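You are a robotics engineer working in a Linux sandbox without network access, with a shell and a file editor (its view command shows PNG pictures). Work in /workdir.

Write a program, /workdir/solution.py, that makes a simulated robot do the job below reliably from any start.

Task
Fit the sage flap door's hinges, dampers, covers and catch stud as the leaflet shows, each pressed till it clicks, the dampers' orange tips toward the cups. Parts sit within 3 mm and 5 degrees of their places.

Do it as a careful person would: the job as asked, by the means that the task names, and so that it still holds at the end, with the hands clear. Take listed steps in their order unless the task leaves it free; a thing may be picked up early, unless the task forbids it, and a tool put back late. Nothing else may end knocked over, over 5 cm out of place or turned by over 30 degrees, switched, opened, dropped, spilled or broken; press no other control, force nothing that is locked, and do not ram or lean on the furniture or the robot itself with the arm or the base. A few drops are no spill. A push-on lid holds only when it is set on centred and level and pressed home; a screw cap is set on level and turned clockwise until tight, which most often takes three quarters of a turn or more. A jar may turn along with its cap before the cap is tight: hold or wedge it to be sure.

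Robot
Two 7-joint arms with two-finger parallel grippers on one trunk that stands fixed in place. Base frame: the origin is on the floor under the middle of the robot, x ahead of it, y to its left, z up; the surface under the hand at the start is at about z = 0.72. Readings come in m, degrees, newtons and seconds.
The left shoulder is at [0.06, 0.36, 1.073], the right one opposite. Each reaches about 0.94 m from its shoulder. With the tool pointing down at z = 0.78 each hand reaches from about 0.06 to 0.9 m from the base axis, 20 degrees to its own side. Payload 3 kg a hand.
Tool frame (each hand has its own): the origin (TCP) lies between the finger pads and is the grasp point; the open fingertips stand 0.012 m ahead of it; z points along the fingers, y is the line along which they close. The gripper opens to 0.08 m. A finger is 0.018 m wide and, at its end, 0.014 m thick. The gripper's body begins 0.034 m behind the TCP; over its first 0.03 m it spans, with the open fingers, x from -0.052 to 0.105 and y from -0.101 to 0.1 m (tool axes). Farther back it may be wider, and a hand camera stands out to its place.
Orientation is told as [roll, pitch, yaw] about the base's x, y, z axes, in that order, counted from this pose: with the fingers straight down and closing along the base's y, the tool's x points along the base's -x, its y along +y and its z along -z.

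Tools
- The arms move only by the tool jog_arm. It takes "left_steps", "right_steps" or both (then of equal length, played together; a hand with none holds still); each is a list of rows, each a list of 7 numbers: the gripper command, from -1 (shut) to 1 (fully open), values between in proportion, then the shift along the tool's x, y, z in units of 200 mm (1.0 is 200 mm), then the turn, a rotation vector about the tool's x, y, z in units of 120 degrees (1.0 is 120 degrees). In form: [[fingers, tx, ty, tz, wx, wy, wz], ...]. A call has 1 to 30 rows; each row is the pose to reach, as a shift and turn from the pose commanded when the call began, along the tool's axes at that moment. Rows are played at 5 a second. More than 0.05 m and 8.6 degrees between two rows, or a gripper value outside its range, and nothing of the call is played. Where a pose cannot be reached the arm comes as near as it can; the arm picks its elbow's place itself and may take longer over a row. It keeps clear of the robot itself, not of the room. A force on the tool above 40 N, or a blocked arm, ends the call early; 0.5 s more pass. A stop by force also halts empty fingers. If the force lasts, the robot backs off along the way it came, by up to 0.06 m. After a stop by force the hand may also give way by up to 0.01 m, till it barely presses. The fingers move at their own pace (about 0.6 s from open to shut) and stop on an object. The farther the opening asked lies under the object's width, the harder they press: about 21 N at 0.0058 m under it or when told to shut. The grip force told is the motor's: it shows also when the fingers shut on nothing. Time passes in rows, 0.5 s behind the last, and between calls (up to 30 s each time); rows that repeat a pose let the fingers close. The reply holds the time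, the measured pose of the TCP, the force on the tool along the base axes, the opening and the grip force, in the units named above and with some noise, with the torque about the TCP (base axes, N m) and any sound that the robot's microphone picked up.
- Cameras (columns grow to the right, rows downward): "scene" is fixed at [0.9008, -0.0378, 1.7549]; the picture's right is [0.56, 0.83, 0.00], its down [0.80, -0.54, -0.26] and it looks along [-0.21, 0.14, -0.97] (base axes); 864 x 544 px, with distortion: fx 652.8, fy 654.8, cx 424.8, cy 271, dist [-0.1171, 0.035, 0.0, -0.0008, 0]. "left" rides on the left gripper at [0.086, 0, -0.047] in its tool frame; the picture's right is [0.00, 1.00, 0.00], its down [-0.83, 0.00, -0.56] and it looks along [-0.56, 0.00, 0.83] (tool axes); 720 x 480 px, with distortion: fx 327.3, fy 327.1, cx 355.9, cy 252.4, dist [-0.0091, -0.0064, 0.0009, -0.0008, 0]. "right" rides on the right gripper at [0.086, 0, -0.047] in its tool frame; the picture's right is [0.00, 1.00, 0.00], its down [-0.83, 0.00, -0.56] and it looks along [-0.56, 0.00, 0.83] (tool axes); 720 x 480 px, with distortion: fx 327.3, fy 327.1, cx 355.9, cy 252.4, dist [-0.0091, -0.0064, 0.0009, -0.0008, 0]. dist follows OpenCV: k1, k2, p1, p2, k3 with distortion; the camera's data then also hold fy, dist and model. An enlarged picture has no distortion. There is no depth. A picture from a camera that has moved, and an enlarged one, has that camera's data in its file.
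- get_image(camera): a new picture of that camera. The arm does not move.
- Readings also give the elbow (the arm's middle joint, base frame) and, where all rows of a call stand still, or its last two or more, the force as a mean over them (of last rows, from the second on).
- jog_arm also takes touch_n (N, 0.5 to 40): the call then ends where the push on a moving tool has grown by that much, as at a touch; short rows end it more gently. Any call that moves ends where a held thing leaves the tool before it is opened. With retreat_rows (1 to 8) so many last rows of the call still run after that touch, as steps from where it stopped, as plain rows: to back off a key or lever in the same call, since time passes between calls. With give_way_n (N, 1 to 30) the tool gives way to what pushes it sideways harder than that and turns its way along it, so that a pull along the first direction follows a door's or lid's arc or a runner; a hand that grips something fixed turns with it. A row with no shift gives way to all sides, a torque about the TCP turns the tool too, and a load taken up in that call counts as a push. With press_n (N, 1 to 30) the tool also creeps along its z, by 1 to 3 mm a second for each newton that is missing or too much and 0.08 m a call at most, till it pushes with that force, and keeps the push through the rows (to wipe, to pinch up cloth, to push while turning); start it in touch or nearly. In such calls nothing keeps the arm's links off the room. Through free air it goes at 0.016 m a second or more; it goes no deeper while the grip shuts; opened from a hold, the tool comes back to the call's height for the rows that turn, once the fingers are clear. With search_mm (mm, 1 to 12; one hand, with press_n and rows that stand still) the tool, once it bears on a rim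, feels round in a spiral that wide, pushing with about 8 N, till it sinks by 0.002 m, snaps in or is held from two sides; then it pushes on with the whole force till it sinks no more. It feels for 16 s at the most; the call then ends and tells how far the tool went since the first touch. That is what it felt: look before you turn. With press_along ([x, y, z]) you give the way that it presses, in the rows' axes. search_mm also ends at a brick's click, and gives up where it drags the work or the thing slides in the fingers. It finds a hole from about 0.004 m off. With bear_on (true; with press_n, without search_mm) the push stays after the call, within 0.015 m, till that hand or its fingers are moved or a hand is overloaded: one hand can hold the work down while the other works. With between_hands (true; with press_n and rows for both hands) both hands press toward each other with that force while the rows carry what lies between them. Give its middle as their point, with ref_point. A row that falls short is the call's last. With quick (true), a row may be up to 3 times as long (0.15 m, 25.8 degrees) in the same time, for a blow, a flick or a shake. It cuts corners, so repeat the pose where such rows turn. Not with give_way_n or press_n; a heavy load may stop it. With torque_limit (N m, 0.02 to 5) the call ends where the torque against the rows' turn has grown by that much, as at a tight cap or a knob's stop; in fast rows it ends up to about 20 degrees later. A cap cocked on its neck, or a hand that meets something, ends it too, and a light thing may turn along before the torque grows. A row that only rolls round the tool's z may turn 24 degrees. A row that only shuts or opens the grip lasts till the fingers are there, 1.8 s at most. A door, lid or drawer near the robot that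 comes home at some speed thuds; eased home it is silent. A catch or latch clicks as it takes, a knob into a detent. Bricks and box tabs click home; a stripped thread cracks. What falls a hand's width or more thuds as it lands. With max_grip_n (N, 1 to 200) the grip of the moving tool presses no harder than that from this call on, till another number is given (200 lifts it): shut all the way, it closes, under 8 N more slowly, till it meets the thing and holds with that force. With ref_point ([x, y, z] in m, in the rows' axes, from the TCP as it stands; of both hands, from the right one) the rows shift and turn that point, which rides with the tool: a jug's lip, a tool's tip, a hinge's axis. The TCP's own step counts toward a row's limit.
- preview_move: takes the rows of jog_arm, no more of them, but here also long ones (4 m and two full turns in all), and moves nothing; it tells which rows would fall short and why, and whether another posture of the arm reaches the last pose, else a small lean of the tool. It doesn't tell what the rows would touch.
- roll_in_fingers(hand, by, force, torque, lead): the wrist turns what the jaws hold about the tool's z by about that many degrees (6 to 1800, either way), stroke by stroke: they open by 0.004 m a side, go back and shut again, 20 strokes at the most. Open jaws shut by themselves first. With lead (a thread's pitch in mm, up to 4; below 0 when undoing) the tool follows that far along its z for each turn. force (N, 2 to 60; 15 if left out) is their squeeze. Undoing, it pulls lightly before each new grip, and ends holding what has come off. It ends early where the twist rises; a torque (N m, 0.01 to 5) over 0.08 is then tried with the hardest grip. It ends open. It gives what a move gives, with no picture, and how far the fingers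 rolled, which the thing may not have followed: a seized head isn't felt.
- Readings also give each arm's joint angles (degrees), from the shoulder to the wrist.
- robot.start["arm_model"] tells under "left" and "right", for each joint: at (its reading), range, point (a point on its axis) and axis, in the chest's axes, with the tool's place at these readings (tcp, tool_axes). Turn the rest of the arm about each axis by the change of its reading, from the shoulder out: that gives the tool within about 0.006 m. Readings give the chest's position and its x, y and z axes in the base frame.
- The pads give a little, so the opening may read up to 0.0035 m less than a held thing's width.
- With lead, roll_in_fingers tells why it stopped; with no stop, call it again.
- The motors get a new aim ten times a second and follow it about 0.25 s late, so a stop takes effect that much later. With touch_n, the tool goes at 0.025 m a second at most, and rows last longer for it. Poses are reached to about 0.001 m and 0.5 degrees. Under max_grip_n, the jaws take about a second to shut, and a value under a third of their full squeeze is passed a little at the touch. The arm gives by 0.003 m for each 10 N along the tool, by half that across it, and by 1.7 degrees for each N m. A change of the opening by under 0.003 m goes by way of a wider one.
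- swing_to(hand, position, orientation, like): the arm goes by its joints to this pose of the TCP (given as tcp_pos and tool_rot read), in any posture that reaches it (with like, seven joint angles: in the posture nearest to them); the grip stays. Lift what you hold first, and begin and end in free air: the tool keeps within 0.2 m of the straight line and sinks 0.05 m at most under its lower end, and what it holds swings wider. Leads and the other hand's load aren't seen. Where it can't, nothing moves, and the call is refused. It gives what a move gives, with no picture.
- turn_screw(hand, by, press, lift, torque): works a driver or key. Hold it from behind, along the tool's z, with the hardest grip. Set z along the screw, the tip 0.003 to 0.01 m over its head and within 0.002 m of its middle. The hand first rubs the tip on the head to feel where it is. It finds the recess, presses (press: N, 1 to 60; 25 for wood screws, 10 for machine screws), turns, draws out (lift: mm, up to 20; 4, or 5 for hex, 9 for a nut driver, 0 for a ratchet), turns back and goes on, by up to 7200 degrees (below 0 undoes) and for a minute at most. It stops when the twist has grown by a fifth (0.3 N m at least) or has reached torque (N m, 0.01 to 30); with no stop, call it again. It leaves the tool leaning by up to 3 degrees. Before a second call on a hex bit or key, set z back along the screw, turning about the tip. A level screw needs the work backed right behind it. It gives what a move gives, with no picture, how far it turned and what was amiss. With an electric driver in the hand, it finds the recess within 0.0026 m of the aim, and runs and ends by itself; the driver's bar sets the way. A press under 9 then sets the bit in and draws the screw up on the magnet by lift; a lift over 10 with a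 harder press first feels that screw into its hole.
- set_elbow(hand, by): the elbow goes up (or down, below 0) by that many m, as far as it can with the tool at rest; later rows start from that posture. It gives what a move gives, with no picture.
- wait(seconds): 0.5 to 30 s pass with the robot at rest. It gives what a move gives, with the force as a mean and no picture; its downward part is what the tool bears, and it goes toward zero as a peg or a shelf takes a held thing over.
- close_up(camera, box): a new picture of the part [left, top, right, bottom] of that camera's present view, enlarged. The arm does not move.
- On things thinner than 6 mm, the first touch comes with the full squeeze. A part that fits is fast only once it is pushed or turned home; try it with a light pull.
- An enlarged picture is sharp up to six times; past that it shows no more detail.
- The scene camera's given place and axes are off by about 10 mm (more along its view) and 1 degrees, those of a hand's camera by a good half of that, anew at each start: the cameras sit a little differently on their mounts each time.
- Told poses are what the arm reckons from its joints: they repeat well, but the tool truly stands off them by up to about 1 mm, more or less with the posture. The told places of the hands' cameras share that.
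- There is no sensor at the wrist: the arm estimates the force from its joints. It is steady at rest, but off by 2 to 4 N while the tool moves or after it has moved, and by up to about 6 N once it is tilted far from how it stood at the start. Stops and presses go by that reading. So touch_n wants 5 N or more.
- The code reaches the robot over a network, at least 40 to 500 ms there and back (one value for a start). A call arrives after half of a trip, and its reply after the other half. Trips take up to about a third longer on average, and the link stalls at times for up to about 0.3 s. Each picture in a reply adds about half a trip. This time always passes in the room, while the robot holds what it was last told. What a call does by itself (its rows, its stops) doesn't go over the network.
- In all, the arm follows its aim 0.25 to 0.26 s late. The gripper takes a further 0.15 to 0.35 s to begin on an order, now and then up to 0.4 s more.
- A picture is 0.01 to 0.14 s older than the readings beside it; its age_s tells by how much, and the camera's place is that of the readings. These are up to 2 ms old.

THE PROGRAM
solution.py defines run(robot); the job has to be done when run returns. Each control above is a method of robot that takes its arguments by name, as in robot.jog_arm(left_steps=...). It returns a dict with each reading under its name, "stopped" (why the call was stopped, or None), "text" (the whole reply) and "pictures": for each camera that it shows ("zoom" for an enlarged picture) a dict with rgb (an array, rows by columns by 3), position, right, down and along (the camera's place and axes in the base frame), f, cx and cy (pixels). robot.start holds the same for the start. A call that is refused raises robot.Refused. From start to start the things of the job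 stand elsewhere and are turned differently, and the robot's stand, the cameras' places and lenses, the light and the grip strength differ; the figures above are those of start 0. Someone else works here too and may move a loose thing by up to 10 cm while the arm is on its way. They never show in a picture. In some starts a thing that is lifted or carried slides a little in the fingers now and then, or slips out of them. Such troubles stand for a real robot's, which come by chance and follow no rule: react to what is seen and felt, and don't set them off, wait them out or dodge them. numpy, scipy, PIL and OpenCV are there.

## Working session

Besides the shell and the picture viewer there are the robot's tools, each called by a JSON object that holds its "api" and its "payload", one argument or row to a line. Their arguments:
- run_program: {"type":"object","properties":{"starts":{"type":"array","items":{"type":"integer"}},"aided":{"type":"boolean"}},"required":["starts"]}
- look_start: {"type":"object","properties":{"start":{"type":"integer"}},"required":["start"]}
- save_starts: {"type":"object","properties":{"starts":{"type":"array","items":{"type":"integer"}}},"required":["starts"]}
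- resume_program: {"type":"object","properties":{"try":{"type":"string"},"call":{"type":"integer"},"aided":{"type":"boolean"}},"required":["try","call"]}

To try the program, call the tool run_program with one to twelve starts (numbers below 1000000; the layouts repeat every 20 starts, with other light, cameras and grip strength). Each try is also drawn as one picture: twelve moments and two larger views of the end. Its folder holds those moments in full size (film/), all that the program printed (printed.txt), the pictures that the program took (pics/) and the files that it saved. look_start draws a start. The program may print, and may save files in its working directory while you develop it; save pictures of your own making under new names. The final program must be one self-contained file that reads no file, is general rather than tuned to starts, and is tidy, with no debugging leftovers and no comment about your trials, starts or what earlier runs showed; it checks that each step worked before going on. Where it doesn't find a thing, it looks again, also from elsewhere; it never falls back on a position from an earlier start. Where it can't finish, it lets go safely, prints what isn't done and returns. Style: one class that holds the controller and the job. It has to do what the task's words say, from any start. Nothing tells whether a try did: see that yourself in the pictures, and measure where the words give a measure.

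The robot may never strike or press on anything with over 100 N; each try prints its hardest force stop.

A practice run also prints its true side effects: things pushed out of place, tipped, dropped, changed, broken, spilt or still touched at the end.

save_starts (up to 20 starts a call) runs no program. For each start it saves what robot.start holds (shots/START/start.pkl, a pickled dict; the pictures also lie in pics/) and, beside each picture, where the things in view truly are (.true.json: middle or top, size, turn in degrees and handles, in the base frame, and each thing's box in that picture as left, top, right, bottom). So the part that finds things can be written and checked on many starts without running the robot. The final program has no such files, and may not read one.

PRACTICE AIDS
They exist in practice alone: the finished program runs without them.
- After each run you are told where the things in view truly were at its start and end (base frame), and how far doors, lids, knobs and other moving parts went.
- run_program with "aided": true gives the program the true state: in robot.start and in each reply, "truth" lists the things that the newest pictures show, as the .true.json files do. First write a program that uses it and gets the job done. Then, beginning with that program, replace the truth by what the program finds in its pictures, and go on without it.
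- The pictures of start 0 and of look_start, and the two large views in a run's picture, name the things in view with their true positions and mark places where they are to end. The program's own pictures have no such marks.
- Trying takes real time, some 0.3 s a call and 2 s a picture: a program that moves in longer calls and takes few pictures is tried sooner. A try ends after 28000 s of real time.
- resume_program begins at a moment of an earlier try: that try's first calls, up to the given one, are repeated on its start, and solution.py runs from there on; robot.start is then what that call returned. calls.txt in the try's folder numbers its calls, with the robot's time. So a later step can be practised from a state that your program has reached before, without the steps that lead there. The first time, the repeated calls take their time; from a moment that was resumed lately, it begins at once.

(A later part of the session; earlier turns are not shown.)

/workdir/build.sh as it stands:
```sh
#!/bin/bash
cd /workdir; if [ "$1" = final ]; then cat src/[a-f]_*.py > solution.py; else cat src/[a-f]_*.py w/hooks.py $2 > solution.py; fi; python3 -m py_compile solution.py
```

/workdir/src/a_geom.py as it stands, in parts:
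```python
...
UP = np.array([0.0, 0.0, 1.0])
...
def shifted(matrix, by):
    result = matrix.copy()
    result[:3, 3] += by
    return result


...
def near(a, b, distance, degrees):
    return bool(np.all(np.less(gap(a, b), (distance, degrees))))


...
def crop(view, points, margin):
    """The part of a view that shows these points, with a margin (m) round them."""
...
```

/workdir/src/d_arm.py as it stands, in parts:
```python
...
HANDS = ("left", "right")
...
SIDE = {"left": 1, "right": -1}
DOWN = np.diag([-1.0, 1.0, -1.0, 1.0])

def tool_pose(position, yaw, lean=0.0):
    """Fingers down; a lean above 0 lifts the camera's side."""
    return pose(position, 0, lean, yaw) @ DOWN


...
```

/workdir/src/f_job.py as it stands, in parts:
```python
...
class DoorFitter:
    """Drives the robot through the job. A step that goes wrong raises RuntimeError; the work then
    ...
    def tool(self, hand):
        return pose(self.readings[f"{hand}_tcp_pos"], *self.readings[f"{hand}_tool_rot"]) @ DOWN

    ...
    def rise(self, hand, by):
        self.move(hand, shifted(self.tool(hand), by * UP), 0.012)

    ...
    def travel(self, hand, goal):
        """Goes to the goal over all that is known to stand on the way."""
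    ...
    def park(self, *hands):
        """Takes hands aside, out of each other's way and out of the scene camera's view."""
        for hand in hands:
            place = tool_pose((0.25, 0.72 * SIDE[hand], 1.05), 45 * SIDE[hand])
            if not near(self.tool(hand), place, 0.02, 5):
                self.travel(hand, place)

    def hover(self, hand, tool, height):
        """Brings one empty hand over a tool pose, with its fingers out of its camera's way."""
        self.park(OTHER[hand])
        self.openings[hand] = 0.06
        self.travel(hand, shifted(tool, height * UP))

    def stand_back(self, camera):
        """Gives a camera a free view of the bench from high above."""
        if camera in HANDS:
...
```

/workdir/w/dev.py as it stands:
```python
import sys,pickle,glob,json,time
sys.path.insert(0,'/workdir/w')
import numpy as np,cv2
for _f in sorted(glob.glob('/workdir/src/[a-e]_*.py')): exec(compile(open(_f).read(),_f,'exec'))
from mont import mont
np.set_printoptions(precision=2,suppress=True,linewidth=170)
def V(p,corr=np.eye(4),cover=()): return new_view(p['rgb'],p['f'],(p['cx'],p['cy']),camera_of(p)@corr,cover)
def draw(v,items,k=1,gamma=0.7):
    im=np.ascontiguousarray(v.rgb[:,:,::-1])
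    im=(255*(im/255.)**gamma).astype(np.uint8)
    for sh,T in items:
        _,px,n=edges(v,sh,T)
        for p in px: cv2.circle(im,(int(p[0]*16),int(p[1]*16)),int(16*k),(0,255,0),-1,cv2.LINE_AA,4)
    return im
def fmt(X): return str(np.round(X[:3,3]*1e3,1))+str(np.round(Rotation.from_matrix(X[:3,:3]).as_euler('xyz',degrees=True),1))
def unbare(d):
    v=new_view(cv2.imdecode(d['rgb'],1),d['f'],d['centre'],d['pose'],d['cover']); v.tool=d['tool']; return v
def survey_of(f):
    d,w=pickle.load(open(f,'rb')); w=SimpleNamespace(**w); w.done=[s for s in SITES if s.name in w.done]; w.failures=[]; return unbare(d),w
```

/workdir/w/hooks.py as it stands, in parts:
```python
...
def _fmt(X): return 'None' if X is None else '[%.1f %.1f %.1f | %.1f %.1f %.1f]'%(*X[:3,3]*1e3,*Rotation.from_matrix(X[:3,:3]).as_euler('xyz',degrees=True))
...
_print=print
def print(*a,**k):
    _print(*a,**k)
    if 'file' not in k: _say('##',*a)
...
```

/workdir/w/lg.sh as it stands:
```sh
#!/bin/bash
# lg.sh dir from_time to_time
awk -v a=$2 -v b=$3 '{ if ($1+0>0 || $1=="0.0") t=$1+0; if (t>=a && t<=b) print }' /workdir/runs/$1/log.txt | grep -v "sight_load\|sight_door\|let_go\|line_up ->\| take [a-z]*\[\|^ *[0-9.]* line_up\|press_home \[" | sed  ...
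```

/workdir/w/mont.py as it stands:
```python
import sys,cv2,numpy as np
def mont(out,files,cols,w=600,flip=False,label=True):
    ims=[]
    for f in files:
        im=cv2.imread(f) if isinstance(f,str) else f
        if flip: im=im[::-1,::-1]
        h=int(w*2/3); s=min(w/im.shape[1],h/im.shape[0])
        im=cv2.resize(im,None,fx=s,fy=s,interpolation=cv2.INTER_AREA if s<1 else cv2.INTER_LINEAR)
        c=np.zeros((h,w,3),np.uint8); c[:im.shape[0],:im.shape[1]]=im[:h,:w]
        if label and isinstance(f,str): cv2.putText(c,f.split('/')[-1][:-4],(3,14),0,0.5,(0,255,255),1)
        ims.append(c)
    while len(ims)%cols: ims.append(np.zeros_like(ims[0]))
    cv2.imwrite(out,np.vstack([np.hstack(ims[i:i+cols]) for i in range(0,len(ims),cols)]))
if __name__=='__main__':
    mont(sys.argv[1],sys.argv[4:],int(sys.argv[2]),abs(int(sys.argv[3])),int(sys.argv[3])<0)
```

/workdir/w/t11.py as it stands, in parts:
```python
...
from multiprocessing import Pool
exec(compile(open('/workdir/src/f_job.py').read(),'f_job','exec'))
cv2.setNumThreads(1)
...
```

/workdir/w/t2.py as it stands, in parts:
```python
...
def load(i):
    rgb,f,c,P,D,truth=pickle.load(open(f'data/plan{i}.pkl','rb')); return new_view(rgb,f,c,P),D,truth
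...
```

```bash
cd /workdir && grep -n "fell short" -B5 runs/020_start107/log.txt | grep -v " fit \|^--\|\[ *[0-9.]*$" | cut -c1-200 | head -40; grep parked runs/020_start107/log.txt | cut -c1-100 | head -24
```

```text
219- 424.4 fit_part damper[440.6 261.4 729.8 | -0.3 1.0 -99.8] damper 2
220- 424.4 approach damper[440.6 261.4 729.8 | -0.3 1.0 -99.8] 
221- 435.0      parked left [-137, -60, 63, 142, 52, 81, -59] [0.297, 0.2421, 1.2639]
222- 445.4      play right 13 {} left [ 40.5 -43.3   4.7] 1.7deg z 954.7 F [1.2, 1.9, -2.0] w 0.0597 J [10.3, 56.7, 66.6, 84.6, -62.7, 74.3, 96.3]
223- 446.2      play right 3 {} left [ 40.7 -43.7   4.9] 1.6deg z 954.9 F [1.0, 1.0, -2.1] w 0.0597 J [10.2, 56.7, 66.7, 84.7, -62.7, 74.2, 96.3]
224: 446.2 ## Setback: a move fell short.
237-          cover[647.6 -102.5 751.7 | 0.1 0.4 108.5] 0.60
238- 458.9 fit_part damper[440.5 261.3 729.8 | -0.4 1.1 -99.8] damper 2
239- 458.9 approach damper[440.5 261.3 729.8 | -0.4 1.1 -99.8] 
240- 476.7      play right 13 {} left [ 37.3 -38.    2.7] 7.7deg z 952.7 F [0.0, 1.2, -0.6] w 0.0597 J [7.2, 69.8, 80.8, 83.2, -78.3, 84.8, -73.9]
241- 477.5      play right 3 {} left [ 37.4 -38.2   2.7] 7.7deg z 952.7 F [-0.2, 1.8, -0.4] w 0.0597 J [7.1, 69.8, 80.8, 83.3, -78.3, 84.8, -73.9]
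242: 477.5 ## Setback: a move fell short.
255-          cover[567.8 138.7 751.5 | 0.1 -3.3 -72.0] 0.59
256- 489.9 fit_part damper[440.6 261.3 729.8 | -0.3 1.1 -99.8] damper 2
257- 489.9 approach damper[440.6 261.3 729.8 | -0.3 1.1 -99.8] 
258- 508.0      play right 13 {} left [ 40.  -43.3   5.7] 1.2deg z 955.7 F [1.7, 1.6, -1.5] w 0.0597 J [9.3, 58.0, 68.7, 84.9, -64.6, 75.1, 96.6]
259- 508.9      play right 3 {} left [ 39.9 -43.3   5.7] 1.2deg z 955.7 F [1.7, 0.9, -1.4] w 0.0597 J [9.2, 58.0, 68.7, 84.9, -64.6, 75.0, 96.6]
260: 508.9 ## Setback: a move fell short.
273-          cover[567.8 138.7 751.5 | 0.1 -3.4 -71.9] 0.60
274- 523.2 fit_part damper[440.6 261.3 729.8 | -0.1 1.1 -99.8] damper 2
275- 523.2 approach damper[440.6 261.3 729.8 | -0.1 1.1 -99.8] 
276- 542.1      play right 13 {} left [ 37.1 -38.8   3.1] 7.4deg z 953.1 F [-0.3, 1.2, -0.9] w 0.0597 J [6.8, 70.1, 81.4, 83.6, -78.8, 85.1, -74.0]
277- 543.6      play right 3 {} left [ 36.5 -37.6   3.3] 7.0deg z 953.3 F [0.7, 1.1, -0.9] w 0.0597 J [7.0, 70.1, 81.3, 83.4, -78.7, 85.0, -74.4]
278: 543.6 ## Setback: a move fell short.
291-          cover[647.6 -102.5 751.7 | 0.1 -0.1 -71.2] 0.60
292- 556.0 fit_part damper[440.6 261.3 729.8 | -0.2 1.1 -99.7] damper 2
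293- 556.0 approach damper[440.6 261.3 729.8 | -0.2 1.1 -99.7] 
294- 574.2      play right 13 {} left [ 40.3 -42.5   5.1] 1.3deg z 955.1 F [0.1, 1.7, -1.8] w 0.0597 J [9.1, 58.6, 69.2, 84.9, -65.5, 75.2, 97.0]
295- 575.0      play right 3 {} left [ 39.5 -42.    5.2] 1.3deg z 955.2 F [0.4, 1.3, -1.2] w 0.0597 J [9.2, 58.5, 69.1, 84.9, -65.5, 75.2, 97.1]
296: 575.0 ## Setback: a move fell short.
309-          cover[567.8 138.7 751.5 | -0.1 3.4 107.9] 0.60
310- 590.6 fit_part damper[440.6 261.3 729.8 | -0.2 1.1 -99.8] damper 2
311- 590.6 approach damper[440.6 261.3 729.8 | -0.2 1.1 -99.8] 
312- 608.3      play right 13 {} left [ 38.2 -38.9   4.2] 7.6deg z 954.2 F [0.9, 2.0, -0.7] w 0.0597 J [6.7, 70.2, 81.6, 83.6, -78.9, 85.1, -73.8]
313- 609.1      play right 3 {} left [ 37.9 -39.    4.4] 7.7deg z 954.4 F [0.3, 2.0, -1.3] w 0.0597 J [6.6, 70.2, 81.6, 83.7, -78.9, 85.0, -73.7]
314: 609.1 ## Setback: a move fell short.
327-          cover[567.8 138.7 751.5 | -0.1 3.5 107.9] 0.60
328- 621.5 fit_part damper[440.6 261.3 729.8 | -0.2 1.1 -99.8] damper 2
329- 621.5 approach damper[440.6 261.3 729.8 | -0.2 1.1 -99.8] 
330- 638.3      play right 13 {} left [ 38.5 -41.3   3.9] 1.3deg z 953.9 F [0.8, 2.4, 1.1] w 0.0597 J [9.8, 58.2, 68.4, 84.5, -64.7, 75.3, 96.6]
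  10.0      parked left [-34, -26, -26, 146, -13, 58, -6] [-0.02, 0.3499, 1.39]
  10.0      parked right [-31, -27, -30, 146, -15, 59, -5] [-0.0299, -0.3551, 1.3869]
  41.4      parked left [-88, -26, 25, 146, 12, 58, -28] [0.092, 0.2911, 1.391]
  41.4      parked right [-31, -27, -30, 146, -15, 59, -5] [-0.0299, -0.3551, 1.3869]
  73.9      parked left [-88, -25, 25, 146, 12, 58, -27] [0.092, 0.2917, 1.3911]
  73.9      parked right [-81, -24, 19, 146, 8, 58, -24] [0.0768, -0.298, 1.393]
 141.0      parked left [-106, -31, 41, 145, 23, 60, -36] [0.1409, 0.2712, 1.3769]
 183.5      parked right [-63, -23, 1, 146, 1, 57, -18] [0.038, -0.3173, 1.396]
 223.6      parked left [-118, -38, 51, 144, 32, 65, -43] [0.1899, 0.2531, 1.3531]
 223.6      parked right [-63, -23, 0, 146, 0, 57, -18] [0.0379, -0.3169, 1.3961]
 280.6      parked left [-122, -41, 55, 144, 36, 67, -46] [0.209, 0.2498, 1.3421]
 280.6      parked right [-57, -23, -5, 146, -3, 58, -15] [0.0269, -0.3219, 1.396]
 345.1      parked left [-135, -56, 62, 142, 48, 79, -56] [0.283, 0.241, 1.28]
 392.5      parked right [-60, -24, -2, 146, -1, 57, -16] [0.0319, -0.316, 1.3949]
 435.0      parked left [-137, -60, 63, 142, 52, 81, -59] [0.297, 0.2421, 1.2639]
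 458.9      parked left [-137, -60, 63, 142, 52, 81, -59] [0.2972, 0.2421, 1.265]
 458.9      parked right [-162, 69, 116, 141, -57, 89, 29] [-0.1848, -0.5179, 1.2211]
 489.9      parked left [-137, -60, 63, 142, 51, 81, -58] [0.2962, 0.241, 1.2659]
 489.9      parked right [-160, 70, 116, 140, -58, 90, 29] [-0.1831, -0.5251, 1.215]
 523.2      parked left [-138, -60, 63, 142, 52, 81, -59] [0.298, 0.242, 1.2629]
 523.2      parked right [-161, 69, 116, 140, -58, 89, 28] [-0.1829, -0.5219, 1.219]
 556.0      parked left [-137, -60, 63, 142, 52, 81, -59] [0.2971, 0.2421, 1.2649]
 556.0      parked right [-160, 71, 116, 140, -58, 91, 30] [-0.1849, -0.5261, 1.211]
 590.6      parked left [-137, -60, 63, 142, 51, 81, -58] [0.2959, 0.2421, 1.265]
```

```bash
cd /workdir && a=$(grep "hinge slipped" runs/020_start111/log.txt | head -1 | awk '{print int($1)}'); w/lg.sh 020_start111 $((a-40)) $((a+330)) 150 | grep -v "^ *\[\|parked\|damper\[\|cover\[\|stud\[" | head -70
```

```text
 490.4 sight_part left hinge[476.6 61.0 738.4 | -1.1 1.5 -44.7]
 490.4 fit o045_hinge 0.52 [477.4 59.8 738.2 | -0.7 -0.1 -45.2]
 490.4 fit o046_hinge 0.52 [477.4 59.8 738.2 | -0.8 -0.2 -45.2]
 490.4 approach -> left cost 0.0 grasp [0.0 16.0 21.0 | 0.0 0.0 -90.0] open 30
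 494.9 play left 9 {'touch_n': 8} left [ 0.1 -0.5 -0. ] 0.2deg z 759.0 F [-2.3, 0.3, -0.5] w 0.0299
 496.6 play left 3 {} left [0.1 0. 0. ] 0.1deg z 759.0 F [-2.08, 0.49, -0.7] w 0.0177
 501.2 play left 8 {} left [-32.5 3. -0.9] 3.6deg z 799.2 F [-1.2, 2.0, -0.3] w 0.0 stopped in row 8 (left hand): the held thing left the tool; the co
 501.2 ## Setback: the hinge slipped out of the fingers.
 501.2 recover
 501.2 back_off left
 504.7 survey
 514.1 fit o047_site 0.83 [682.8 -97.9 743.8 | -0.5 -0.3 -72.0]
 514.1 parts o048_survey 39s door [682.7 -97.7 740.8 | 0.0 0.0 -72.0] clutter 6 
 hinge[569.4 152.3 738.4 | -0.5 1.2 -45.0] 0.53 
 554.7 parts o049_survey 16s door [682.7 -97.7 740.8 | 0.0 0.0 -72.0] clutter 0 
 hinge[568.6 152.1 738.5 | 0.5 -0.4 -45.1] 0.52 
 hinge[536.4 52.5 737.5 | -19.4 0.1 -58.3] 0.38 
 554.7 fit_part hinge[569.4 152.3 738.4 | -0.5 1.2 -45.0] hinge 1
 554.7 approach hinge[569.4 152.3 738.4 | -0.5 1.2 -45.0] 
 585.5 sight_part left hinge[569.4 152.3 738.4 | -0.5 1.2 -45.0]
 585.5 fit o050_hinge 0.57 [568.8 151.9 738.1 | 0.2 -0.1 -45.3]
 585.5 fit o051_hinge 0.58 [568.9 152.1 737.6 | 0.6 0.0 -45.3]
 585.5 approach -> left cost 0.1 grasp [0.0 16.0 21.0 | 0.0 0.0 90.0] open 30
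 589.9 play left 9 {'touch_n': 8} left [ 0.3 -0.3 0.4] 0.3deg z 759.6 F [-2.2, 0.9, 0.3] w 0.0292
 591.5 play left 3 {} left [-0.1 -0.1 -0.2] 0.1deg z 759.4 F [-2.26, 1.06, 0.44] w 0.0177
 595.9 fit o052_hinge 0.63 [712.2 33.2 776.1 | 0.4 -0.2 -71.9]
 595.9 fit o053_hinge 0.63 [712.1 33.2 776.1 | 0.3 -0.2 -71.9]
 595.9 held [16.1 0.4 21.3 | -179.9 -0.3 -90.0]
 595.9 fit o054_site 0.79 [711.7 32.9 740.9 | 0.0 -0.1 -72.1]
 595.9 fit o055_site 0.79 [711.7 32.9 740.9 | 0.0 -0.1 -72.1]
 599.1 fit o056_hinge 0.63 [711.2 33.0 763.2 | -0.4 0.5 -72.7]
 599.1 fit o057_hinge 0.63 [711.2 33.0 763.2 | -0.3 0.5 -72.7]
 599.1 held [16.2 0.4 21.1 | 179.7 -0.4 -89.7]
 599.1 fit o058_site 0.79 [711.6 32.8 740.8 | 0.1 -0.1 -72.2]
 599.1 fit o059_site 0.79 [711.6 32.8 740.8 | 0.1 -0.1 -72.2]
 603.1 play left 5 {'touch_n': 7} left [ 0.1 -0. 3.6] 0.1deg z 763.6 F [-0.9, 2.9, 2.7] w 0.0177 TOUCH
 604.9 play left 6 {'press_n': 10} left [ 0.1 0. -0.9] 0.0deg z 762.7 F [-2.98, 4.11, 7.77] w 0.0177 heard: snap
 605.8 press_home -> True
 608.8 sits_home left hinge 1
 608.8 fit o060_hinge 0.62 [711.8 32.6 741.2 | 0.3 -0.2 -72.1]
 608.8 sits_home -> True
 608.8 fit_part hinge[536.4 52.5 737.5 | -19.4 0.1 -58.3] hinge 2
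 608.8 approach hinge[536.4 52.5 737.5 | -19.4 0.1 -58.3] 
 629.8 sight_part right hinge[536.4 52.5 737.5 | -19.4 0.1 -58.3]
 629.8 fit o061_hinge 0.18 [537.3 54.1 738.1 | -19.3 -0.3 -57.4]
 629.8 fit o062_hinge 0.23 [540.7 59.1 737.0 | -19.7 -0.6 -65.2]
 629.8 fit o063_hinge 0.23 [540.8 59.2 736.8 | -19.6 -0.9 -65.2]
 629.8 fit o064_hinge 0.34 [534.5 58.0 744.5 | -178.8 52.2 109.2]
 629.8 ## Setback: the hinge isn't where it was seen.
 629.8 recover
 629.8 back_off right
 636.8 survey
 646.2 fit o065_site 0.70 [682.8 -98.0 743.5 | -0.5 -0.1 -72.0]
 646.2 parts o066_survey 37s door [682.8 -97.9 740.8 | 0.0 0.0 -72.0] clutter 6 
 686.8 parts o067_survey 16s door [682.8 -97.9 740.8 | 0.0 0.0 -72.0] clutter 0 
 hinge[536.2 52.7 737.6 | -19.4 -0.1 -58.5] 0.26 
 722.5 parts o068_survey 29s door [682.8 -97.9 740.8 | 0.0 0.0 -72.0] clutter 1 
 722.5 fit_part hinge[536.2 52.7 737.6 | -19.4 -0.1 -58.5] hinge 2
 722.5 approach hinge[536.2 52.7 737.6 | -19.4 -0.1 -58.5] 
 759.6 sight_part right hinge[536.2 52.7 737.6 | -19.4 -0.1 -58.5]
 759.6 fit o069_hinge 0.24 [536.0 53.7 738.2 | -19.3 -0.3 -59.9]
 759.6 fit o070_hinge 0.29 [539.9 62.8 736.4 | -19.8 -1.0 -66.0]
 759.6 fit o071_hinge 0.30 [539.6 62.6 735.9 | -20.1 -1.5 -66.1]
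 759.6 fit o072_hinge 0.36 [540.3 65.4 732.6 | -3.3 1.6 -68.4]
 759.6 ## Setback: the hinge isn't where it was seen.
 759.6 recover
 759.6 back_off right
 768.5 survey
 780.0 fit o073_site 0.70 [682.8 -98.0 743.5 | -0.5 -0.1 -72.0]
 780.0 parts o074_survey 42s door [682.8 -97.8 740.8 | 0.0 0.0 -72.0] clutter 6 
```

```bash
cd /workdir && python3 - <<'E'
import sys; sys.path.insert(0,'w')
from dev import *
ims=[]
for n in (48,49):
    v,w=survey_of(f'runs/020_start111/o0{n}_survey.pkl'); c=crop(v,np.array([[0.55,0.06,0.73]]),0.12); ims.append(cv2.resize(draw(c,[]),(600,600),interpolation=cv2.INTER_CUBIC))
for n in (61,69):
    d,sh,st,at=pickle.load(open(f'runs/020_start111/o0{n}_hinge.pkl','rb')); v=unbare(d); im=draw(v,[]); s=600/max(im.shape); im=cv2.resize(im,None,fx=s,fy=s,interpolation=cv2.INTER_AREA); ims.append(np.pad(im,((0,600-im.shape[0]),(0,600-im.shape[1]),(0,0))))
cv2.imwrite('w/a.png',np.vstack([np.hstack(ims[:2]),np.hstack(ims[2:])]))
E
sed -n '/^def resting/,$p' src/a_geom.py
```

```text
def resting(shape, roll, pitch, height):
    """The shape's pose where it lies, turned like this, on a level plane at that height."""
    at = pose(roll=roll, pitch=pitch)
    points = corners(shape, at)
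    return shifted(at, np.r_[-(points.min(0) + points.max(0))[:2] / 2, height - points[:, 2].min()])


# ---------------------------------------------------------------- pictures

def new_view(rgb, f, centre, camera, cover=()):
    """An undistorted picture; cover holds (shape, pose) of what may stand in the way."""
    return SimpleNamespace(rgb=rgb, f=f, centre=np.array(centre, float), pose=camera,
                           size=np.array(rgb.shape[1::-1]), cover=list(cover), slopes={}, maps={})


def camera_of(picture):
    axes = np.array([picture["right"], picture["down"], picture["along"]]).T
    camera = pose(picture["position"])
    camera[:3, :3] = Rotation.from_matrix(axes).as_matrix()
    return camera


def project(view, points):
    local = apply(inverse(view.pose), points)
    return view.centre + view.f * local[..., :2] / np.maximum(local[..., 2:], 1e-3)


def scale(view, point):
    """Pixels to the metre at that point."""
    return view.f / max(apply(inverse(view.pose), point)[2], 1e-3)


def inside(view, pixels, margin=3):
    return ((pixels > margin) & (pixels < view.size - 1 - margin)).all(-1)


def ground(view, pixels, height):
    """Where the rays through these pixels meet a level plane."""
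    flat = (np.asarray(pixels, float) - view.centre) / view.f
    rays = np.concatenate([flat, np.ones_like(flat[..., :1])], -1) @ view.pose[:3, :3].T
    return view.pose[:3, 3] + rays * (height - view.pose[2, 3]) / rays[..., 2:]


def crop(view, points, margin):
    """The part of a view that shows these points, with a margin (m) round them."""
    pixels, rim = project(view, points), margin * scale(view, points.mean(0))
    low = np.clip(pixels.min(0) - rim, 0, view.size - 8).astype(int)
    high = np.clip(pixels.max(0) + rim, low + 8, view.size).astype(int)
    return new_view(view.rgb[low[1]:high[1], low[0]:high[0]], view.f, view.centre - low,
                    view.pose, view.cover)


def plan_view(views, middle, radius, grain):
    """Views taken from one point, joined and turned to look straight down; grain is the size of
    a pixel on the bench. What none of them shows is black."""
    eye, size = views[0].pose[:3, 3], round(2 * radius / grain)
    plan = new_view(np.zeros((size, size, 3), np.uint8), (eye[2] - middle[2]) / grain,
                    size / 2 - (middle - eye)[:2] * [1, -1] / grain, pose(eye, roll=180),
                    views[0].cover)

    def rays(view):
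        lens = np.array([[view.f, 0, view.centre[0]], [0, view.f, view.centre[1]], [0, 0, 1]])
        return view.pose[:3, :3] @ np.linalg.inv(lens)

    for view in views:
        cv2.warpPerspective(np.maximum(view.rgb, 1), np.linalg.solve(rays(view), rays(plan)),
                            (size, size), plan.rgb, cv2.INTER_LINEAR | cv2.WARP_INVERSE_MAP,
                            cv2.BORDER_TRANSPARENT)
    return plan


def piece_hull(view, piece, at):
    return cv2.convexHull(np.int32(np.round(project(view, apply(at, piece)))))


def silhouette(view, things, margin=0.0):
    """The pixels that show these (shape, pose) pairs or lie within margin (m) of them."""
    mask = np.zeros(view.rgb.shape[:2], np.uint8)
    for shape, at in things:
        rim = round(2 * margin * scale(view, at[:3, 3]))
        for piece in shape.corners:
            hull = piece_hull(view, piece, at)
            cv2.fillConvexPoly(mask, hull, 1)
            if rim:
                cv2.polylines(mask, [hull], True, 1, rim)
    return mask > 0


def slopes_of(view, blur):
    """Slopes of brightness and of two colour differences, and the light level around."""
    blur = max(1.0, 2 ** (round(2 * np.log2(blur)) / 2))
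    if blur not in view.slopes:
        red, green, blue = cv2.split(view.rgb.astype(np.float32))
        grey = (red + green + blue) / 3
        planes = cv2.merge([grey, 1.3 * (red - blue), 2.0 * (green - (red + blue) / 2)])
        planes = cv2.GaussianBlur(planes, (0, 0), blur) * (2.5 * blur / 8)
        level = cv2.blur(grey, (2 * round(2 * blur) + 3,) * 2) + 14
        view.slopes[blur] = cv2.Sobel(planes, -1, 1, 0), cv2.Sobel(planes, -1, 0, 1), level
    return view.slopes[blur]


def crispness(gx, gy, nx, ny):
    """The slope across a normal, less that along it."""
    across, along = (np.sqrt(np.einsum("...k,...k->...", g, g))
                     for g in (gx * nx + gy * ny, gy * nx - gx * ny))
    return np.maximum(across - along, 0)


def edge_maps(view, blur):
    """For each of twelve normals, a thinned map of how much each place looks like such an edge."""
    thin = max(1, int(blur))
    if thin not in view.maps:
        gx, gy, level = (plane[::thin, ::thin] for plane in slopes_of(view, blur))
        values = [crispness(gx, gy, np.float32(np.cos(angle)), np.float32(np.sin(angle)))
                  for angle in np.arange(12) * np.pi / 12]
        view.maps[thin] = np.array([np.pad(v / (v + 0.25 * level), (0, 1)) for v in values])
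    return view.maps[thin], thin


def edges(view, shape, at):
    """The shape's visible edge samples: points (own frame), pixels and normals."""
    eye = view.pose[:3, 3]
    points, tangents = outline(shape, apply(inverse(at), eye))
    world = apply(at, points)
    pixels = project(view, world)
    run = project(view, apply(at, points + 1e-4 * tangents)) - pixels
    keep = inside(view, pixels) & (norm(run, axis=1) > 0.3e-4 * scale(view, at[:3, 3]))
    for other, where in view.cover:
        back = inverse(where)
        keep &= ~hides(other, apply(back, world), apply(back, eye))
    return points[keep], pixels[keep], unit(run[keep, ::-1] * [-1, 1])


def match(view, shape, at, reach):
    """Pairs each visible edge sample with the likeliest picture edge within reach (m). Gives the
    samples, the planes through the camera and those edges, and how clear the edges are."""
    points, pixels, normals = edges(view, shape, at)
    if not len(points):
        return points, np.zeros((0, 3)), np.zeros(0)
    span = max(reach * scale(view, apply(at, points.mean(0))), 2.5)
    tries = np.linspace(-span, span, 25)
    where = np.float32(pixels[:, None] + tries[:, None] * normals[:, None])
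    gx, gy, level = (cv2.remap(plane, where, None, cv2.INTER_LINEAR)
                     for plane in slopes_of(view, span / 6))
    value = crispness(gx, gy, *np.float32(normals.T[..., None, None]))
    value = value / np.maximum(level.mean(1, keepdims=True), 14)
    before, here, after = value[:, :-2], value[:, 1:-1], value[:, 2:]
    worth = (here > before) * (here >= after) * here / (here + 0.15)
    best = (worth * np.exp(-1.5 * (tries[1:-1] / span) ** 2)).argmax(1)
    before, here, after, worth = (v[np.arange(len(best)), best]
                                  for v in (before, here, after, worth))
    fine = np.clip(0.5 * (after - before) / np.maximum(2 * here - before - after, 1e-6), -1, 1)
    found = pixels + (tries[best + 1] + fine * (tries[1] - tries[0]))[:, None] * normals
    return points, np.c_[normals, -(normals * (found - view.centre)).sum(1) / view.f], worth


def misfit(relative, points, planes):
    """How far (m) the samples lie off their planes, and the slopes of that by the shape's pose."""
    own = planes @ relative[:3, :3]
    return (planes * apply(relative, points)).sum(1), np.c_[own, np.cross(points, own)]


def weights(off, worth, reach):
    return worth ** 2 / (1 + (off / (0.35 * reach)) ** 2) / reach ** 2


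def firmness(shift, turn, frame=np.eye(4)):
    """The weight of a belief that a pose is off by no more than these mm and degrees along and
    about the axes of frame."""
    axes = np.kron(np.eye(2), frame[:3, :3])
    return axes @ np.diag(np.r_[np.multiply(shift, MM), np.radians(turn)] ** -2.0) @ axes.T


def agreement(view, shape, at, within=0.5 * MM):
    """How well the shape's edges lie on edges of the picture, from 0 to 1."""
    points, planes, worth = match(view, shape, at, 2.5 * within)
    off = misfit(inverse(view.pose) @ at, points, planes)[0]
    return (worth * np.exp(-0.5 * (off / within) ** 2)).sum() / max(len(worth), 25)


def closedness(view, shape, at):
    """1 where the picture has edges on all sides of the shape, 0 where one side has none."""
    points, planes, worth = match(view, shape, at, 1.75 * MM)
    pixels, normals = project(view, apply(at, points)), planes[:, :2]
    outward = np.sign((normals * (pixels - pixels.sum(0) / max(len(pixels), 1))).sum(1))
    angles = np.arange(8) * np.pi / 4
    flanks = (normals @ [np.cos(angles), np.sin(angles)]).T * outward > 0.85
    return min([1] + [worth[flank].mean() / 0.3 for flank in flanks if flank.sum() > 7])


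def fit(view, shape, start, firm, reaches):
    """Moves the shape till its edges lie on the picture's edges; reaches are in mm."""
    at, axes = start, np.kron(np.eye(2), start[:3, :3])
    firm = axes.T @ firm @ axes
    for reach in np.repeat(reaches, 2) * MM:
        points, planes, worth = match(view, shape, at, reach)
        for _ in range(3):
            off, slopes = misfit(inverse(view.pose) @ at, points, planes)
            weight = weights(off, worth, reach)
            at = at @ twist(-np.linalg.solve(
                firm + slopes.T @ (slopes * weight[:, None]),
                firm @ untwist(inverse(start) @ at) + slopes.T @ (weight * off)))
    return at


def calibrated(views, seen, door, shape):
    """Makes views from a hand camera agree, given the shape's pose as each one shows it. Gives the
    correction of the camera's place and the shape's true pose."""
    told, start, correction = [view.pose for view in views], door, np.eye(4)
    firm = np.zeros((12, 12))
    firm[:6, :6], firm[6:, 6:] = firmness((50, 50, 0.3), (0.3, 0.3, 5)), firmness([10] * 3, [1] * 3)
    for reach in np.array([3, 2, 2, 1.4, 1.4, 1]) * MM:
        matches = [match(view, shape, at, reach) for view, at in zip(views, seen)]
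        for step in range(6):
            normal = firm.copy()
            pull = firm @ np.r_[untwist(inverse(start) @ door), untwist(correction)]
            for camera, (points, planes, worth) in zip(told, matches):
                relative = inverse(camera @ correction) @ door
                off, slopes = misfit(relative, points, planes)
                slopes = np.c_[slopes, -planes, np.cross(planes, apply(relative, points))]
                weight = weights(off * (step > 1), worth, reach)
                normal += slopes.T @ (slopes * weight[:, None])
                pull += slopes.T @ (weight * off)
            change = -np.linalg.solve(normal, pull)
            door, correction = door @ twist(change[:6]), correction @ twist(change[6:])
        seen = [door] * len(views)
        for view, camera in zip(views, told):
            view.pose = camera @ correction
    return correction, door


def scan(view, shape, starts, shifts, step):
    """Scores and poses of the best places for each start among shifts that lie step (m) apart."""
    ranked = []
    for at in starts:
        _, pixels, normals = edges(view, shape, at)
        if len(pixels) < 15:
            continue
        some = np.linspace(0, len(pixels) - 1, min(len(pixels), 150)).astype(int)
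        maps, thin = edge_maps(view, 0.55 * step * scale(view, at[:3, 3]))
        moved = project(view, at[:3, 3] + shifts) - project(view, at[:3, 3])
        column, row = (np.clip(np.int32(np.rint(np.float32(pixels[some, k, None] / thin)
                                                + np.float32(moved[:, k] / thin))),
                               -1, maps.shape[2 - k] - 1) for k in (0, 1))
        normal = np.rint(np.arctan2(*normals[some].T[::-1]) * 12 / np.pi).astype(int) % 12
        score = maps[normal[:, None], row, column].mean(0)
        for _ in range(2):
            best = score.argmax()
            ranked.append((score[best], shifted(at, shifts[best])))
            score[norm(shifts - shifts[best], axis=1) < 2.5 * step] = 0
    return ranked


def leading(ranked, count, step):
    """The best poses of a scan that aren't much the same."""
    chosen = []
    for _, at in sorted(ranked, key=lambda entry: -entry[0]):
        if not any(near(at, other, 2 * step, 16) for other in chosen):
            chosen.append(at)
            if len(chosen) == count:
                break
    return chosen


def best_fit(view, shape, starts, firm, reaches=(3, 2, 1.4, 1, 0.7)):
    """The best of the fits from several starts: its agreement and its pose."""
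    fits = [fit(view, shape, start, firm, reaches) for start in starts]
    return max(((agreement(view, shape, at, 0.7 * reaches[-1] * MM), at) for at in fits),
               key=lambda entry: entry[0], default=(0.0, None))


def locate(view, shape, starts, shifts, firm):
    """The agreement and the pose of a shape that lies within these shifts of one of the starts,
    most likely at the first."""
    ranked = sorted(scan(view, shape, starts, shifts, 1.5 * MM), key=lambda entry: -entry[0])
    expected = best_fit(view, shape, starts[:1], firm)
    found = best_fit(view, shape, [at for _, at in ranked[:8]], firm)
    return found if found[0] > expected[0] + 0.04 else expected
```

View /workdir/w/a.png

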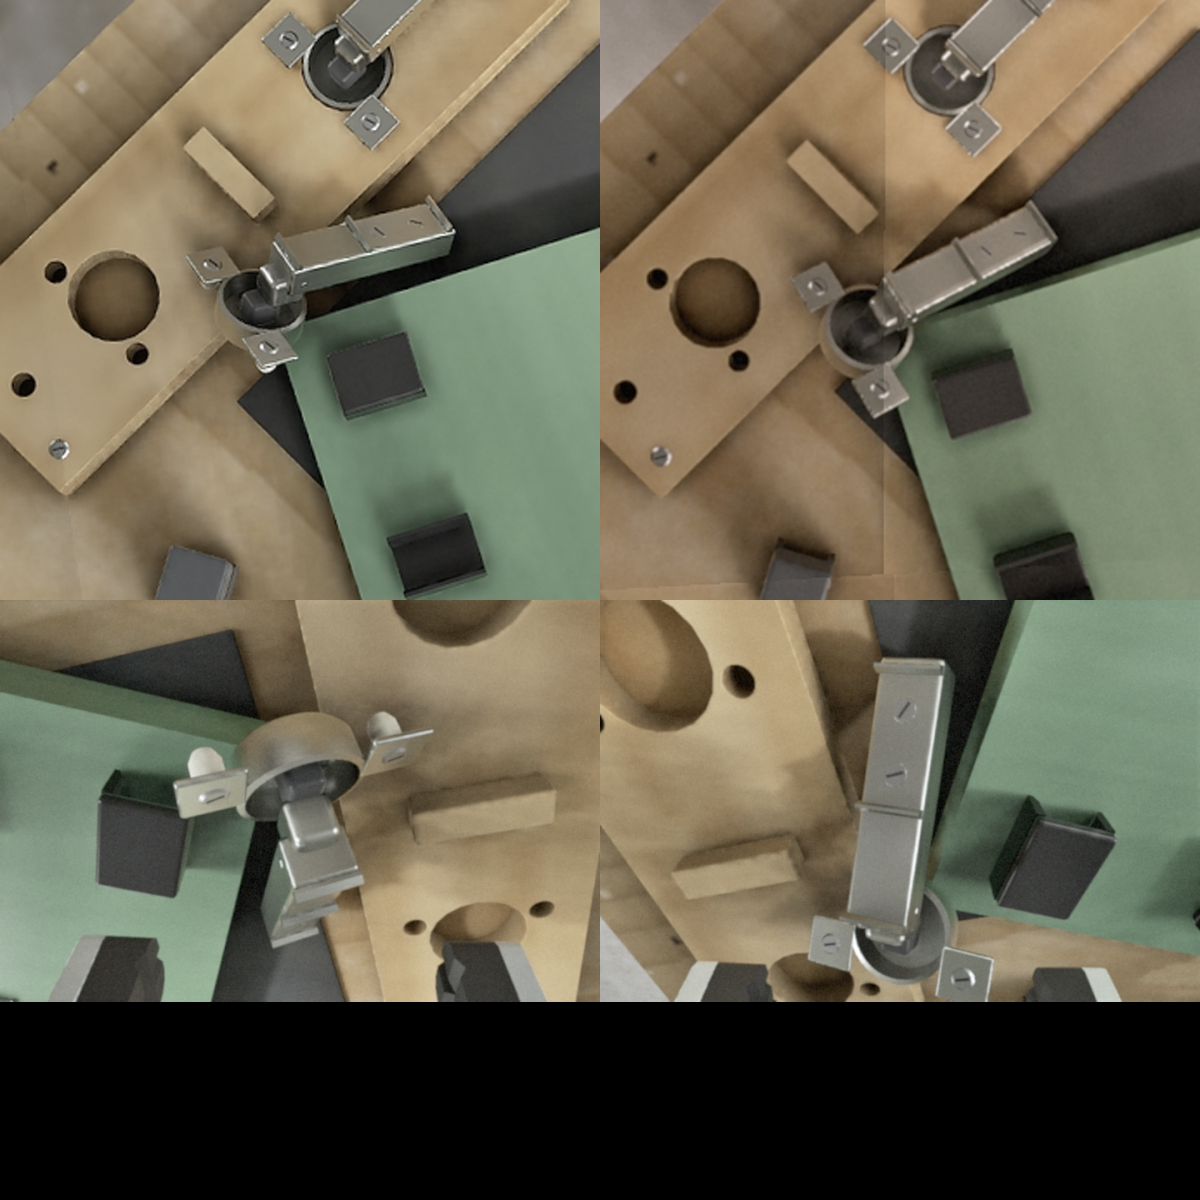

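```bash
cd /workdir && grep -n "^[0-9]* 50[0-9]\.[0-9] \|^[0-9]* 47[0-9]\.[0-9] " runs/020_start107/calls.txt | head -8; cat > w/x1.py <<'E'
def run(robot):
    f=DoorFitter.__new__(DoorFitter); f.robot=robot; f.readings=robot.start; f.openings={'left':0.06,'right':0.06}; f.sounds=collections.Counter(); f.load=None; _F[0]=f
    f.world=SimpleNamespace(bench=None)
    def rep(tag,h):
        r=f.readings; _print(tag,h,'t %.1f'%r['time_s'],_fmt(f.tool(h)@DOWN),np.round(r[h+'_joint angles']).astype(int).tolist(),r[h+'_elbow'],[x[:90] for x in r['text'].split('\n') if not x.startswith(('left','right','chest','time_s')) and x.strip()])
    def up(h,by=0.3):
        try: f.readings=robot.set_elbow(hand=h,by=by); rep('elbow',h)
        except robot.Refused as e: _print('refused',e)
    rep('start','left'); up('left'); up('left'); rep('start','right'); up('right')
    for tgt in (tool_pose((0.44,0.26,0.95),-10),tool_pose((0.44,0.26,0.80),-10),tool_pose((0.25,-0.72,1.05),-45),tool_pose((0.44,0.26,0.85),170),tool_pose((0.3,-0.1,0.8),90),tool_pose((0.8,-0.1,0.8),90),tool_pose((0.25,-0.72,1.05),-45)):
        try: f.travel('right',tgt)
        except RuntimeError as e: _print(e)
        rep('travel','right'); up('right')
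    T=f.tool('right'); r=f.readings
    f.readings=robot.swing_to(hand='right',position=r['right_tcp_pos'],orientation=r['right_tool_rot'],like=[7.8,4.1,5.1,129.1,-0.5,46.8,13.3]); rep('swing','right')
E
./build.sh dev w/x1.py
```

```text
221:221 470.5 s jog_arm
222:222 473.7 s jog_arm
223:223 476.7 s jog_arm
224:224 477.5 s jog_arm
225:225 478.9 s jog_arm
226:226 479.7 s jog_arm
240:240 501.9 s jog_arm
241:241 505.1 s jog_arm
```

{"api": "resume_program", "payload": {
  "try": "020_start107",
  "call": 230
}}

```text
start 107: the program ran to its end; ended at 558 s after 30 calls; force stops 0; side effects: none; picture: runs/021_start107/film.png
truly, at the start (base frame, m): sage flap door middle [0.695, 0.046, 0.731], turned -46.0 degrees; press-in hinge middle [0.464, 0.188, 0.746], turned -45.0 degrees; soft-close damper middle [0.434, 0.262, 0.731], turned -99.0 degrees; arm cover middle [0.568, -0.003, 0.727], turned 48.0 degrees; press-in hinge middle [0.556, 0.28, 0.746], turned -45.0 degrees; soft-close damper middle [0.591, -0.063, 0.731], turned -3.0 degrees; arm cover middle [0.686, -0.198, 0.727], turned -175.0 degrees; catch stud middle [0.522, 0.023, 0.73], turned -81.0 degrees; surge cartridge middle [1.011, -0.184, 0.732], turned -45.0 degrees; flap door leaflet middle [0.892, 0.295, 0.794], turned -46.0 degrees
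truly, at the end (base frame, m): sage flap door middle [0.667, 0.03, 0.731], turned -72.0 degrees; press-in hinge middle [0.725, 0.17, 0.749], turned -72.0 degrees; soft-close damper middle [0.434, 0.262, 0.731], turned -99.0 degrees; arm cover middle [0.568, 0.139, 0.748], turned -72.0 degrees; press-in hinge middle [0.797, -0.048, 0.749], turned -72.0 degrees; soft-close damper middle [0.712, 0.166, 0.768], turned -72.0 degrees; arm cover middle [0.648, -0.103, 0.748], turned 108.0 degrees; catch stud middle [0.522, 0.023, 0.73], turned -81.0 degrees
start left t 489.9 [250.0 719.6 1049.4 | -0.1 -0.4 44.9] [-137, -60, 63, 142, 51, 81, -58] [0.296, 0.2409, 1.2659] []
elbow left t 491.8 [249.1 719.6 1049.2 | 0.0 -0.3 44.9] [-92, -27, 29, 146, 15, 58, -29] [0.1029, 0.2849, 1.388] []
elbow left t 493.0 [249.5 720.3 1049.9 | 0.0 -0.4 44.9] [-79, -24, 16, 146, 8, 57, -24] [0.072, 0.2991, 1.3939] []
start right t 493.0 [250.7 -721.0 1051.9 | -0.3 0.4 -44.8] [-160, 70, 116, 140, -58, 90, 29] [-0.1829, -0.526, 1.2161] []
elbow right t 494.0 [250.8 -721.1 1052.0 | -0.3 0.3 -44.8] [-163, 64, 116, 140, -54, 86, 26] [-0.177, -0.5079, 1.243] []
travel right t 503.8 [441.5 260.9 951.2 | 0.2 -0.2 -10.3] [18, 60, 65, 76, -54, 76, 93] [0.3151, -0.2, 1.2] []
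elbow right t 505.7 [441.9 260.6 951.3 | 0.3 0.1 -10.3] [48, 40, 14, 79, -10, 62, 74] [0.222, -0.1509, 1.2649] []
travel right t 509.1 [440.0 259.4 799.4 | -0.1 -0.2 -9.8] [50, 52, 12, 80, -12, 48, 75] [0.2419, -0.1211, 1.2011] []
elbow right t 510.0 [440.0 259.4 799.6 | -0.1 -0.1 -9.8] [50, 52, 12, 80, -12, 48, 75] [0.2419, -0.1211, 1.2011] []
travel right t 522.1 [249.9 -719.0 1051.2 | -0.1 0.2 -44.9] [-29, -27, -31, 145, -16, 60, -4] [-0.0319, -0.358, 1.3861] []
elbow right t 523.3 [249.8 -719.8 1051.6 | -0.1 0.2 -44.8] [-39, -25, -22, 146, -11, 58, -9] [-0.0089, -0.3442, 1.392] []
travel right t 535.1 [440.0 260.2 850.1 | -0.2 -0.1 169.6] [38, 50, 26, 81, -25, 54, -98] [0.2642, -0.1501, 1.2181] []
elbow right t 536.1 [440.3 260.1 850.0 | -0.3 -0.1 169.6] [46, 48, 17, 81, -16, 53, -103] [0.2441, -0.1379, 1.2259] []
travel right t 540.8 [300.3 -100.1 799.4 | -0.2 0.0 90.2] [38, 8, 7, 163, -8, 8, -37] [0.154, -0.274, 1.374] []
elbow right t 541.6 [300.3 -100.0 799.9 | -0.2 0.0 90.1] [38, 8, 7, 163, -8, 9, -37] [0.153, -0.2741, 1.3743] []
travel right t 545.4 [799.8 -100.1 797.1 | 0.4 0.0 90.2] [18, 67, 3, 53, -3, 61, -70] [0.3661, -0.2579, 1.1219] []
elbow right t 546.3 [799.7 -100.2 798.3 | 0.3 0.0 90.2] [18, 66, 3, 53, -3, 61, -70] [0.3661, -0.2581, 1.1239] []
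travel right t 555.9 [249.7 -719.4 1050.1 | 0.0 0.1 -45.0] [-29, -27, -31, 146, -16, 59, -4] [-0.031, -0.3571, 1.387] []
elbow right t 557.0 [250.0 -719.4 1050.3 | -0.0 0.1 -44.9] [-39, -25, -22, 146, -11, 58, -8] [-0.0101, -0.3441, 1.3919] []
swing right t 558.1 [250.2 -719.3 1050.5 | -0.0 0.1 -44.9] [-29, -27, -31, 146, -16, 59, -4] [-0.0311, -0.3579, 1.3869] []
```

```bash
cd /workdir && python3 - <<'E'
import sys; sys.path.insert(0,'w'); from ed import *
sub('src/f_job.py','''        """Takes hands aside, out of each other's way and out of the scene camera's view."""
        for hand in hands:
            place = tool_pose((0.25, 0.72 * SIDE[hand], 1.05), 45 * SIDE[hand])
            if not near(self.tool(hand), place, 0.02, 5):
                self.travel(hand, place)
''','''        """Takes hands aside, out of each other's way and out of the scene camera's view, and
        brings their arms back to an easy posture."""
        for hand in hands:
            place, yaw = [0.25, 0.72 * SIDE[hand], 1.05], 45 * SIDE[hand]
            if not near(self.tool(hand), tool_pose(place, yaw), 0.02, 5):
                self.travel(hand, tool_pose(place, yaw))
                with contextlib.suppress(self.robot.Refused):
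                    self.readings = self.robot.swing_to(hand=hand, position=place, like=EASY_JOINTS,
                                                        orientation=[0, 0, yaw])
''','''        self.openings[hand] = 0.06
        self.travel(hand, shifted(tool, height * UP))
''','''        self.openings[hand] = 0.06
        with contextlib.suppress(self.robot.Refused):
            self.readings = self.robot.set_elbow(hand=hand, by=0.2)
        self.travel(hand, shifted(tool, height * UP))
''')
sub('src/d_arm.py','''DOWN = np.diag''','''EASY_JOINTS = [10, 0, 0, 135, 0, 47, 15]
DOWN = np.diag''')
E
cat > w/x1.py <<'E'
def run(robot):
    f=DoorFitter.__new__(DoorFitter); f.robot=robot; f.readings=robot.start; f.openings={'left':0.06,'right':0.06}; f.sounds=collections.Counter(); f.load=None; _F[0]=f
    f.world=SimpleNamespace(bench=None)
    def rep(tag,h):
        r=f.readings; _print(tag,h,'t %.1f'%r['time_s'],_fmt(f.tool(h)@DOWN),np.round(r[h+'_joint angles']).astype(int).tolist(),r[h+'_elbow'],[x[:90] for x in r['text'].split('\n') if not x.startswith(('left','right','chest','time_s')) and x.strip()])
    for h in HANDS:
        f.rise(h,-0.04); rep('down',h); f.park(h); rep('park',h)
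E
./build.sh dev w/x1.py; python3 - <<'E'
import json,glob
f=sorted(glob.glob('/workdir/shots/9/pics/*scene.true.json'))[0]
d=json.load(open(f)); print(type(d)); print(json.dumps(d)[:900])
E
```

```text
<class 'dict'>
{"time_s": 0.0, "things": [{"name": "sage flap door", "centre": [0.536, -0.164, 0.731], "size": [0.36, 0.18, 0.019], "yaw": -100.0, "tilt": 0, "foot_top_z": [0.722, 0.741], "box": [328, 208, 465, 382]}, {"name": "press-in hinge", "centre": [0.461, 0.105, 0.746], "size": [0.062, 0.096, 0.038], "yaw": -90.0, "tilt": 0, "foot_top_z": [0.726, 0.765], "box": [389, 157, 433, 188]}, {"name": "soft-close damper", "centre": [0.352, 0.042, 0.731], "size": [0.024, 0.039, 0.023], "yaw": 162.0, "tilt": 0, "foot_top_z": [0.72, 0.743], "box": [350, 173, 366, 190]}, {"name": "arm cover", "centre": [0.352, -0.422, 0.727], "size": [0.024, 0.033, 0.015], "yaw": 72.0, "tilt": 0, "foot_top_z": [0.72, 0.735], "box": [256, 355, 265, 364]}, {"name": "press-in hinge", "centre": [0.572, 0.132, 0.738], "size": [0.062, 0.096, 0.038], "yaw": -172.0, "tilt": 3, "foot_top_z": [0.717, 0.76], "box": [449, 167, 472, 209]
```

{"api": "resume_program", "payload": {
  "try": "020_start107",
  "call": 230
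}}

```text
start 107: the program ran to its end; ended at 505 s after 6 calls; force stops 0; side effects: none; picture: runs/022_start107/film.png
truly, at the start (base frame, m): sage flap door middle [0.695, 0.046, 0.731], turned -46.0 degrees; press-in hinge middle [0.464, 0.188, 0.746], turned -45.0 degrees; soft-close damper middle [0.434, 0.262, 0.731], turned -99.0 degrees; arm cover middle [0.568, -0.003, 0.727], turned 48.0 degrees; press-in hinge middle [0.556, 0.28, 0.746], turned -45.0 degrees; soft-close damper middle [0.591, -0.063, 0.731], turned -3.0 degrees; arm cover middle [0.686, -0.198, 0.727], turned -175.0 degrees; catch stud middle [0.522, 0.023, 0.73], turned -81.0 degrees; surge cartridge middle [1.011, -0.184, 0.732], turned -45.0 degrees; flap door leaflet middle [0.892, 0.295, 0.794], turned -46.0 degrees
truly, at the end (base frame, m): sage flap door middle [0.667, 0.03, 0.731], turned -72.0 degrees; press-in hinge middle [0.725, 0.17, 0.749], turned -72.0 degrees; soft-close damper middle [0.434, 0.262, 0.731], turned -99.0 degrees; arm cover middle [0.568, 0.139, 0.748], turned -72.0 degrees; press-in hinge middle [0.797, -0.048, 0.749], turned -72.0 degrees; soft-close damper middle [0.712, 0.166, 0.768], turned -72.0 degrees; arm cover middle [0.648, -0.103, 0.748], turned 108.0 degrees; catch stud middle [0.522, 0.023, 0.73], turned -81.0 degrees
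down left t 491.5 [249.0 719.4 1009.7 | -0.1 -0.3 44.9] [-138, -60, 68, 145, 56, 76, -60] [0.3019, 0.2449, 1.26] []
park left t 496.7 [249.9 719.6 1050.0 | -0.0 -0.1 45.2] [-23, -29, -37, 145, -20, 60, -1] [-0.0469, 0.3681, 1.3812] []
down right t 498.3 [250.4 -721.3 1011.8 | -0.3 0.4 -44.8] [-161, 70, 111, 143, -62, 86, 30] [-0.1858, -0.5279, 1.2069] []
park right t 505.4 [250.3 -719.9 1050.1 | 0.1 0.0 -44.9] [-23, -29, -37, 145, -20, 60, -2] [-0.0473, -0.3678, 1.381] []
```

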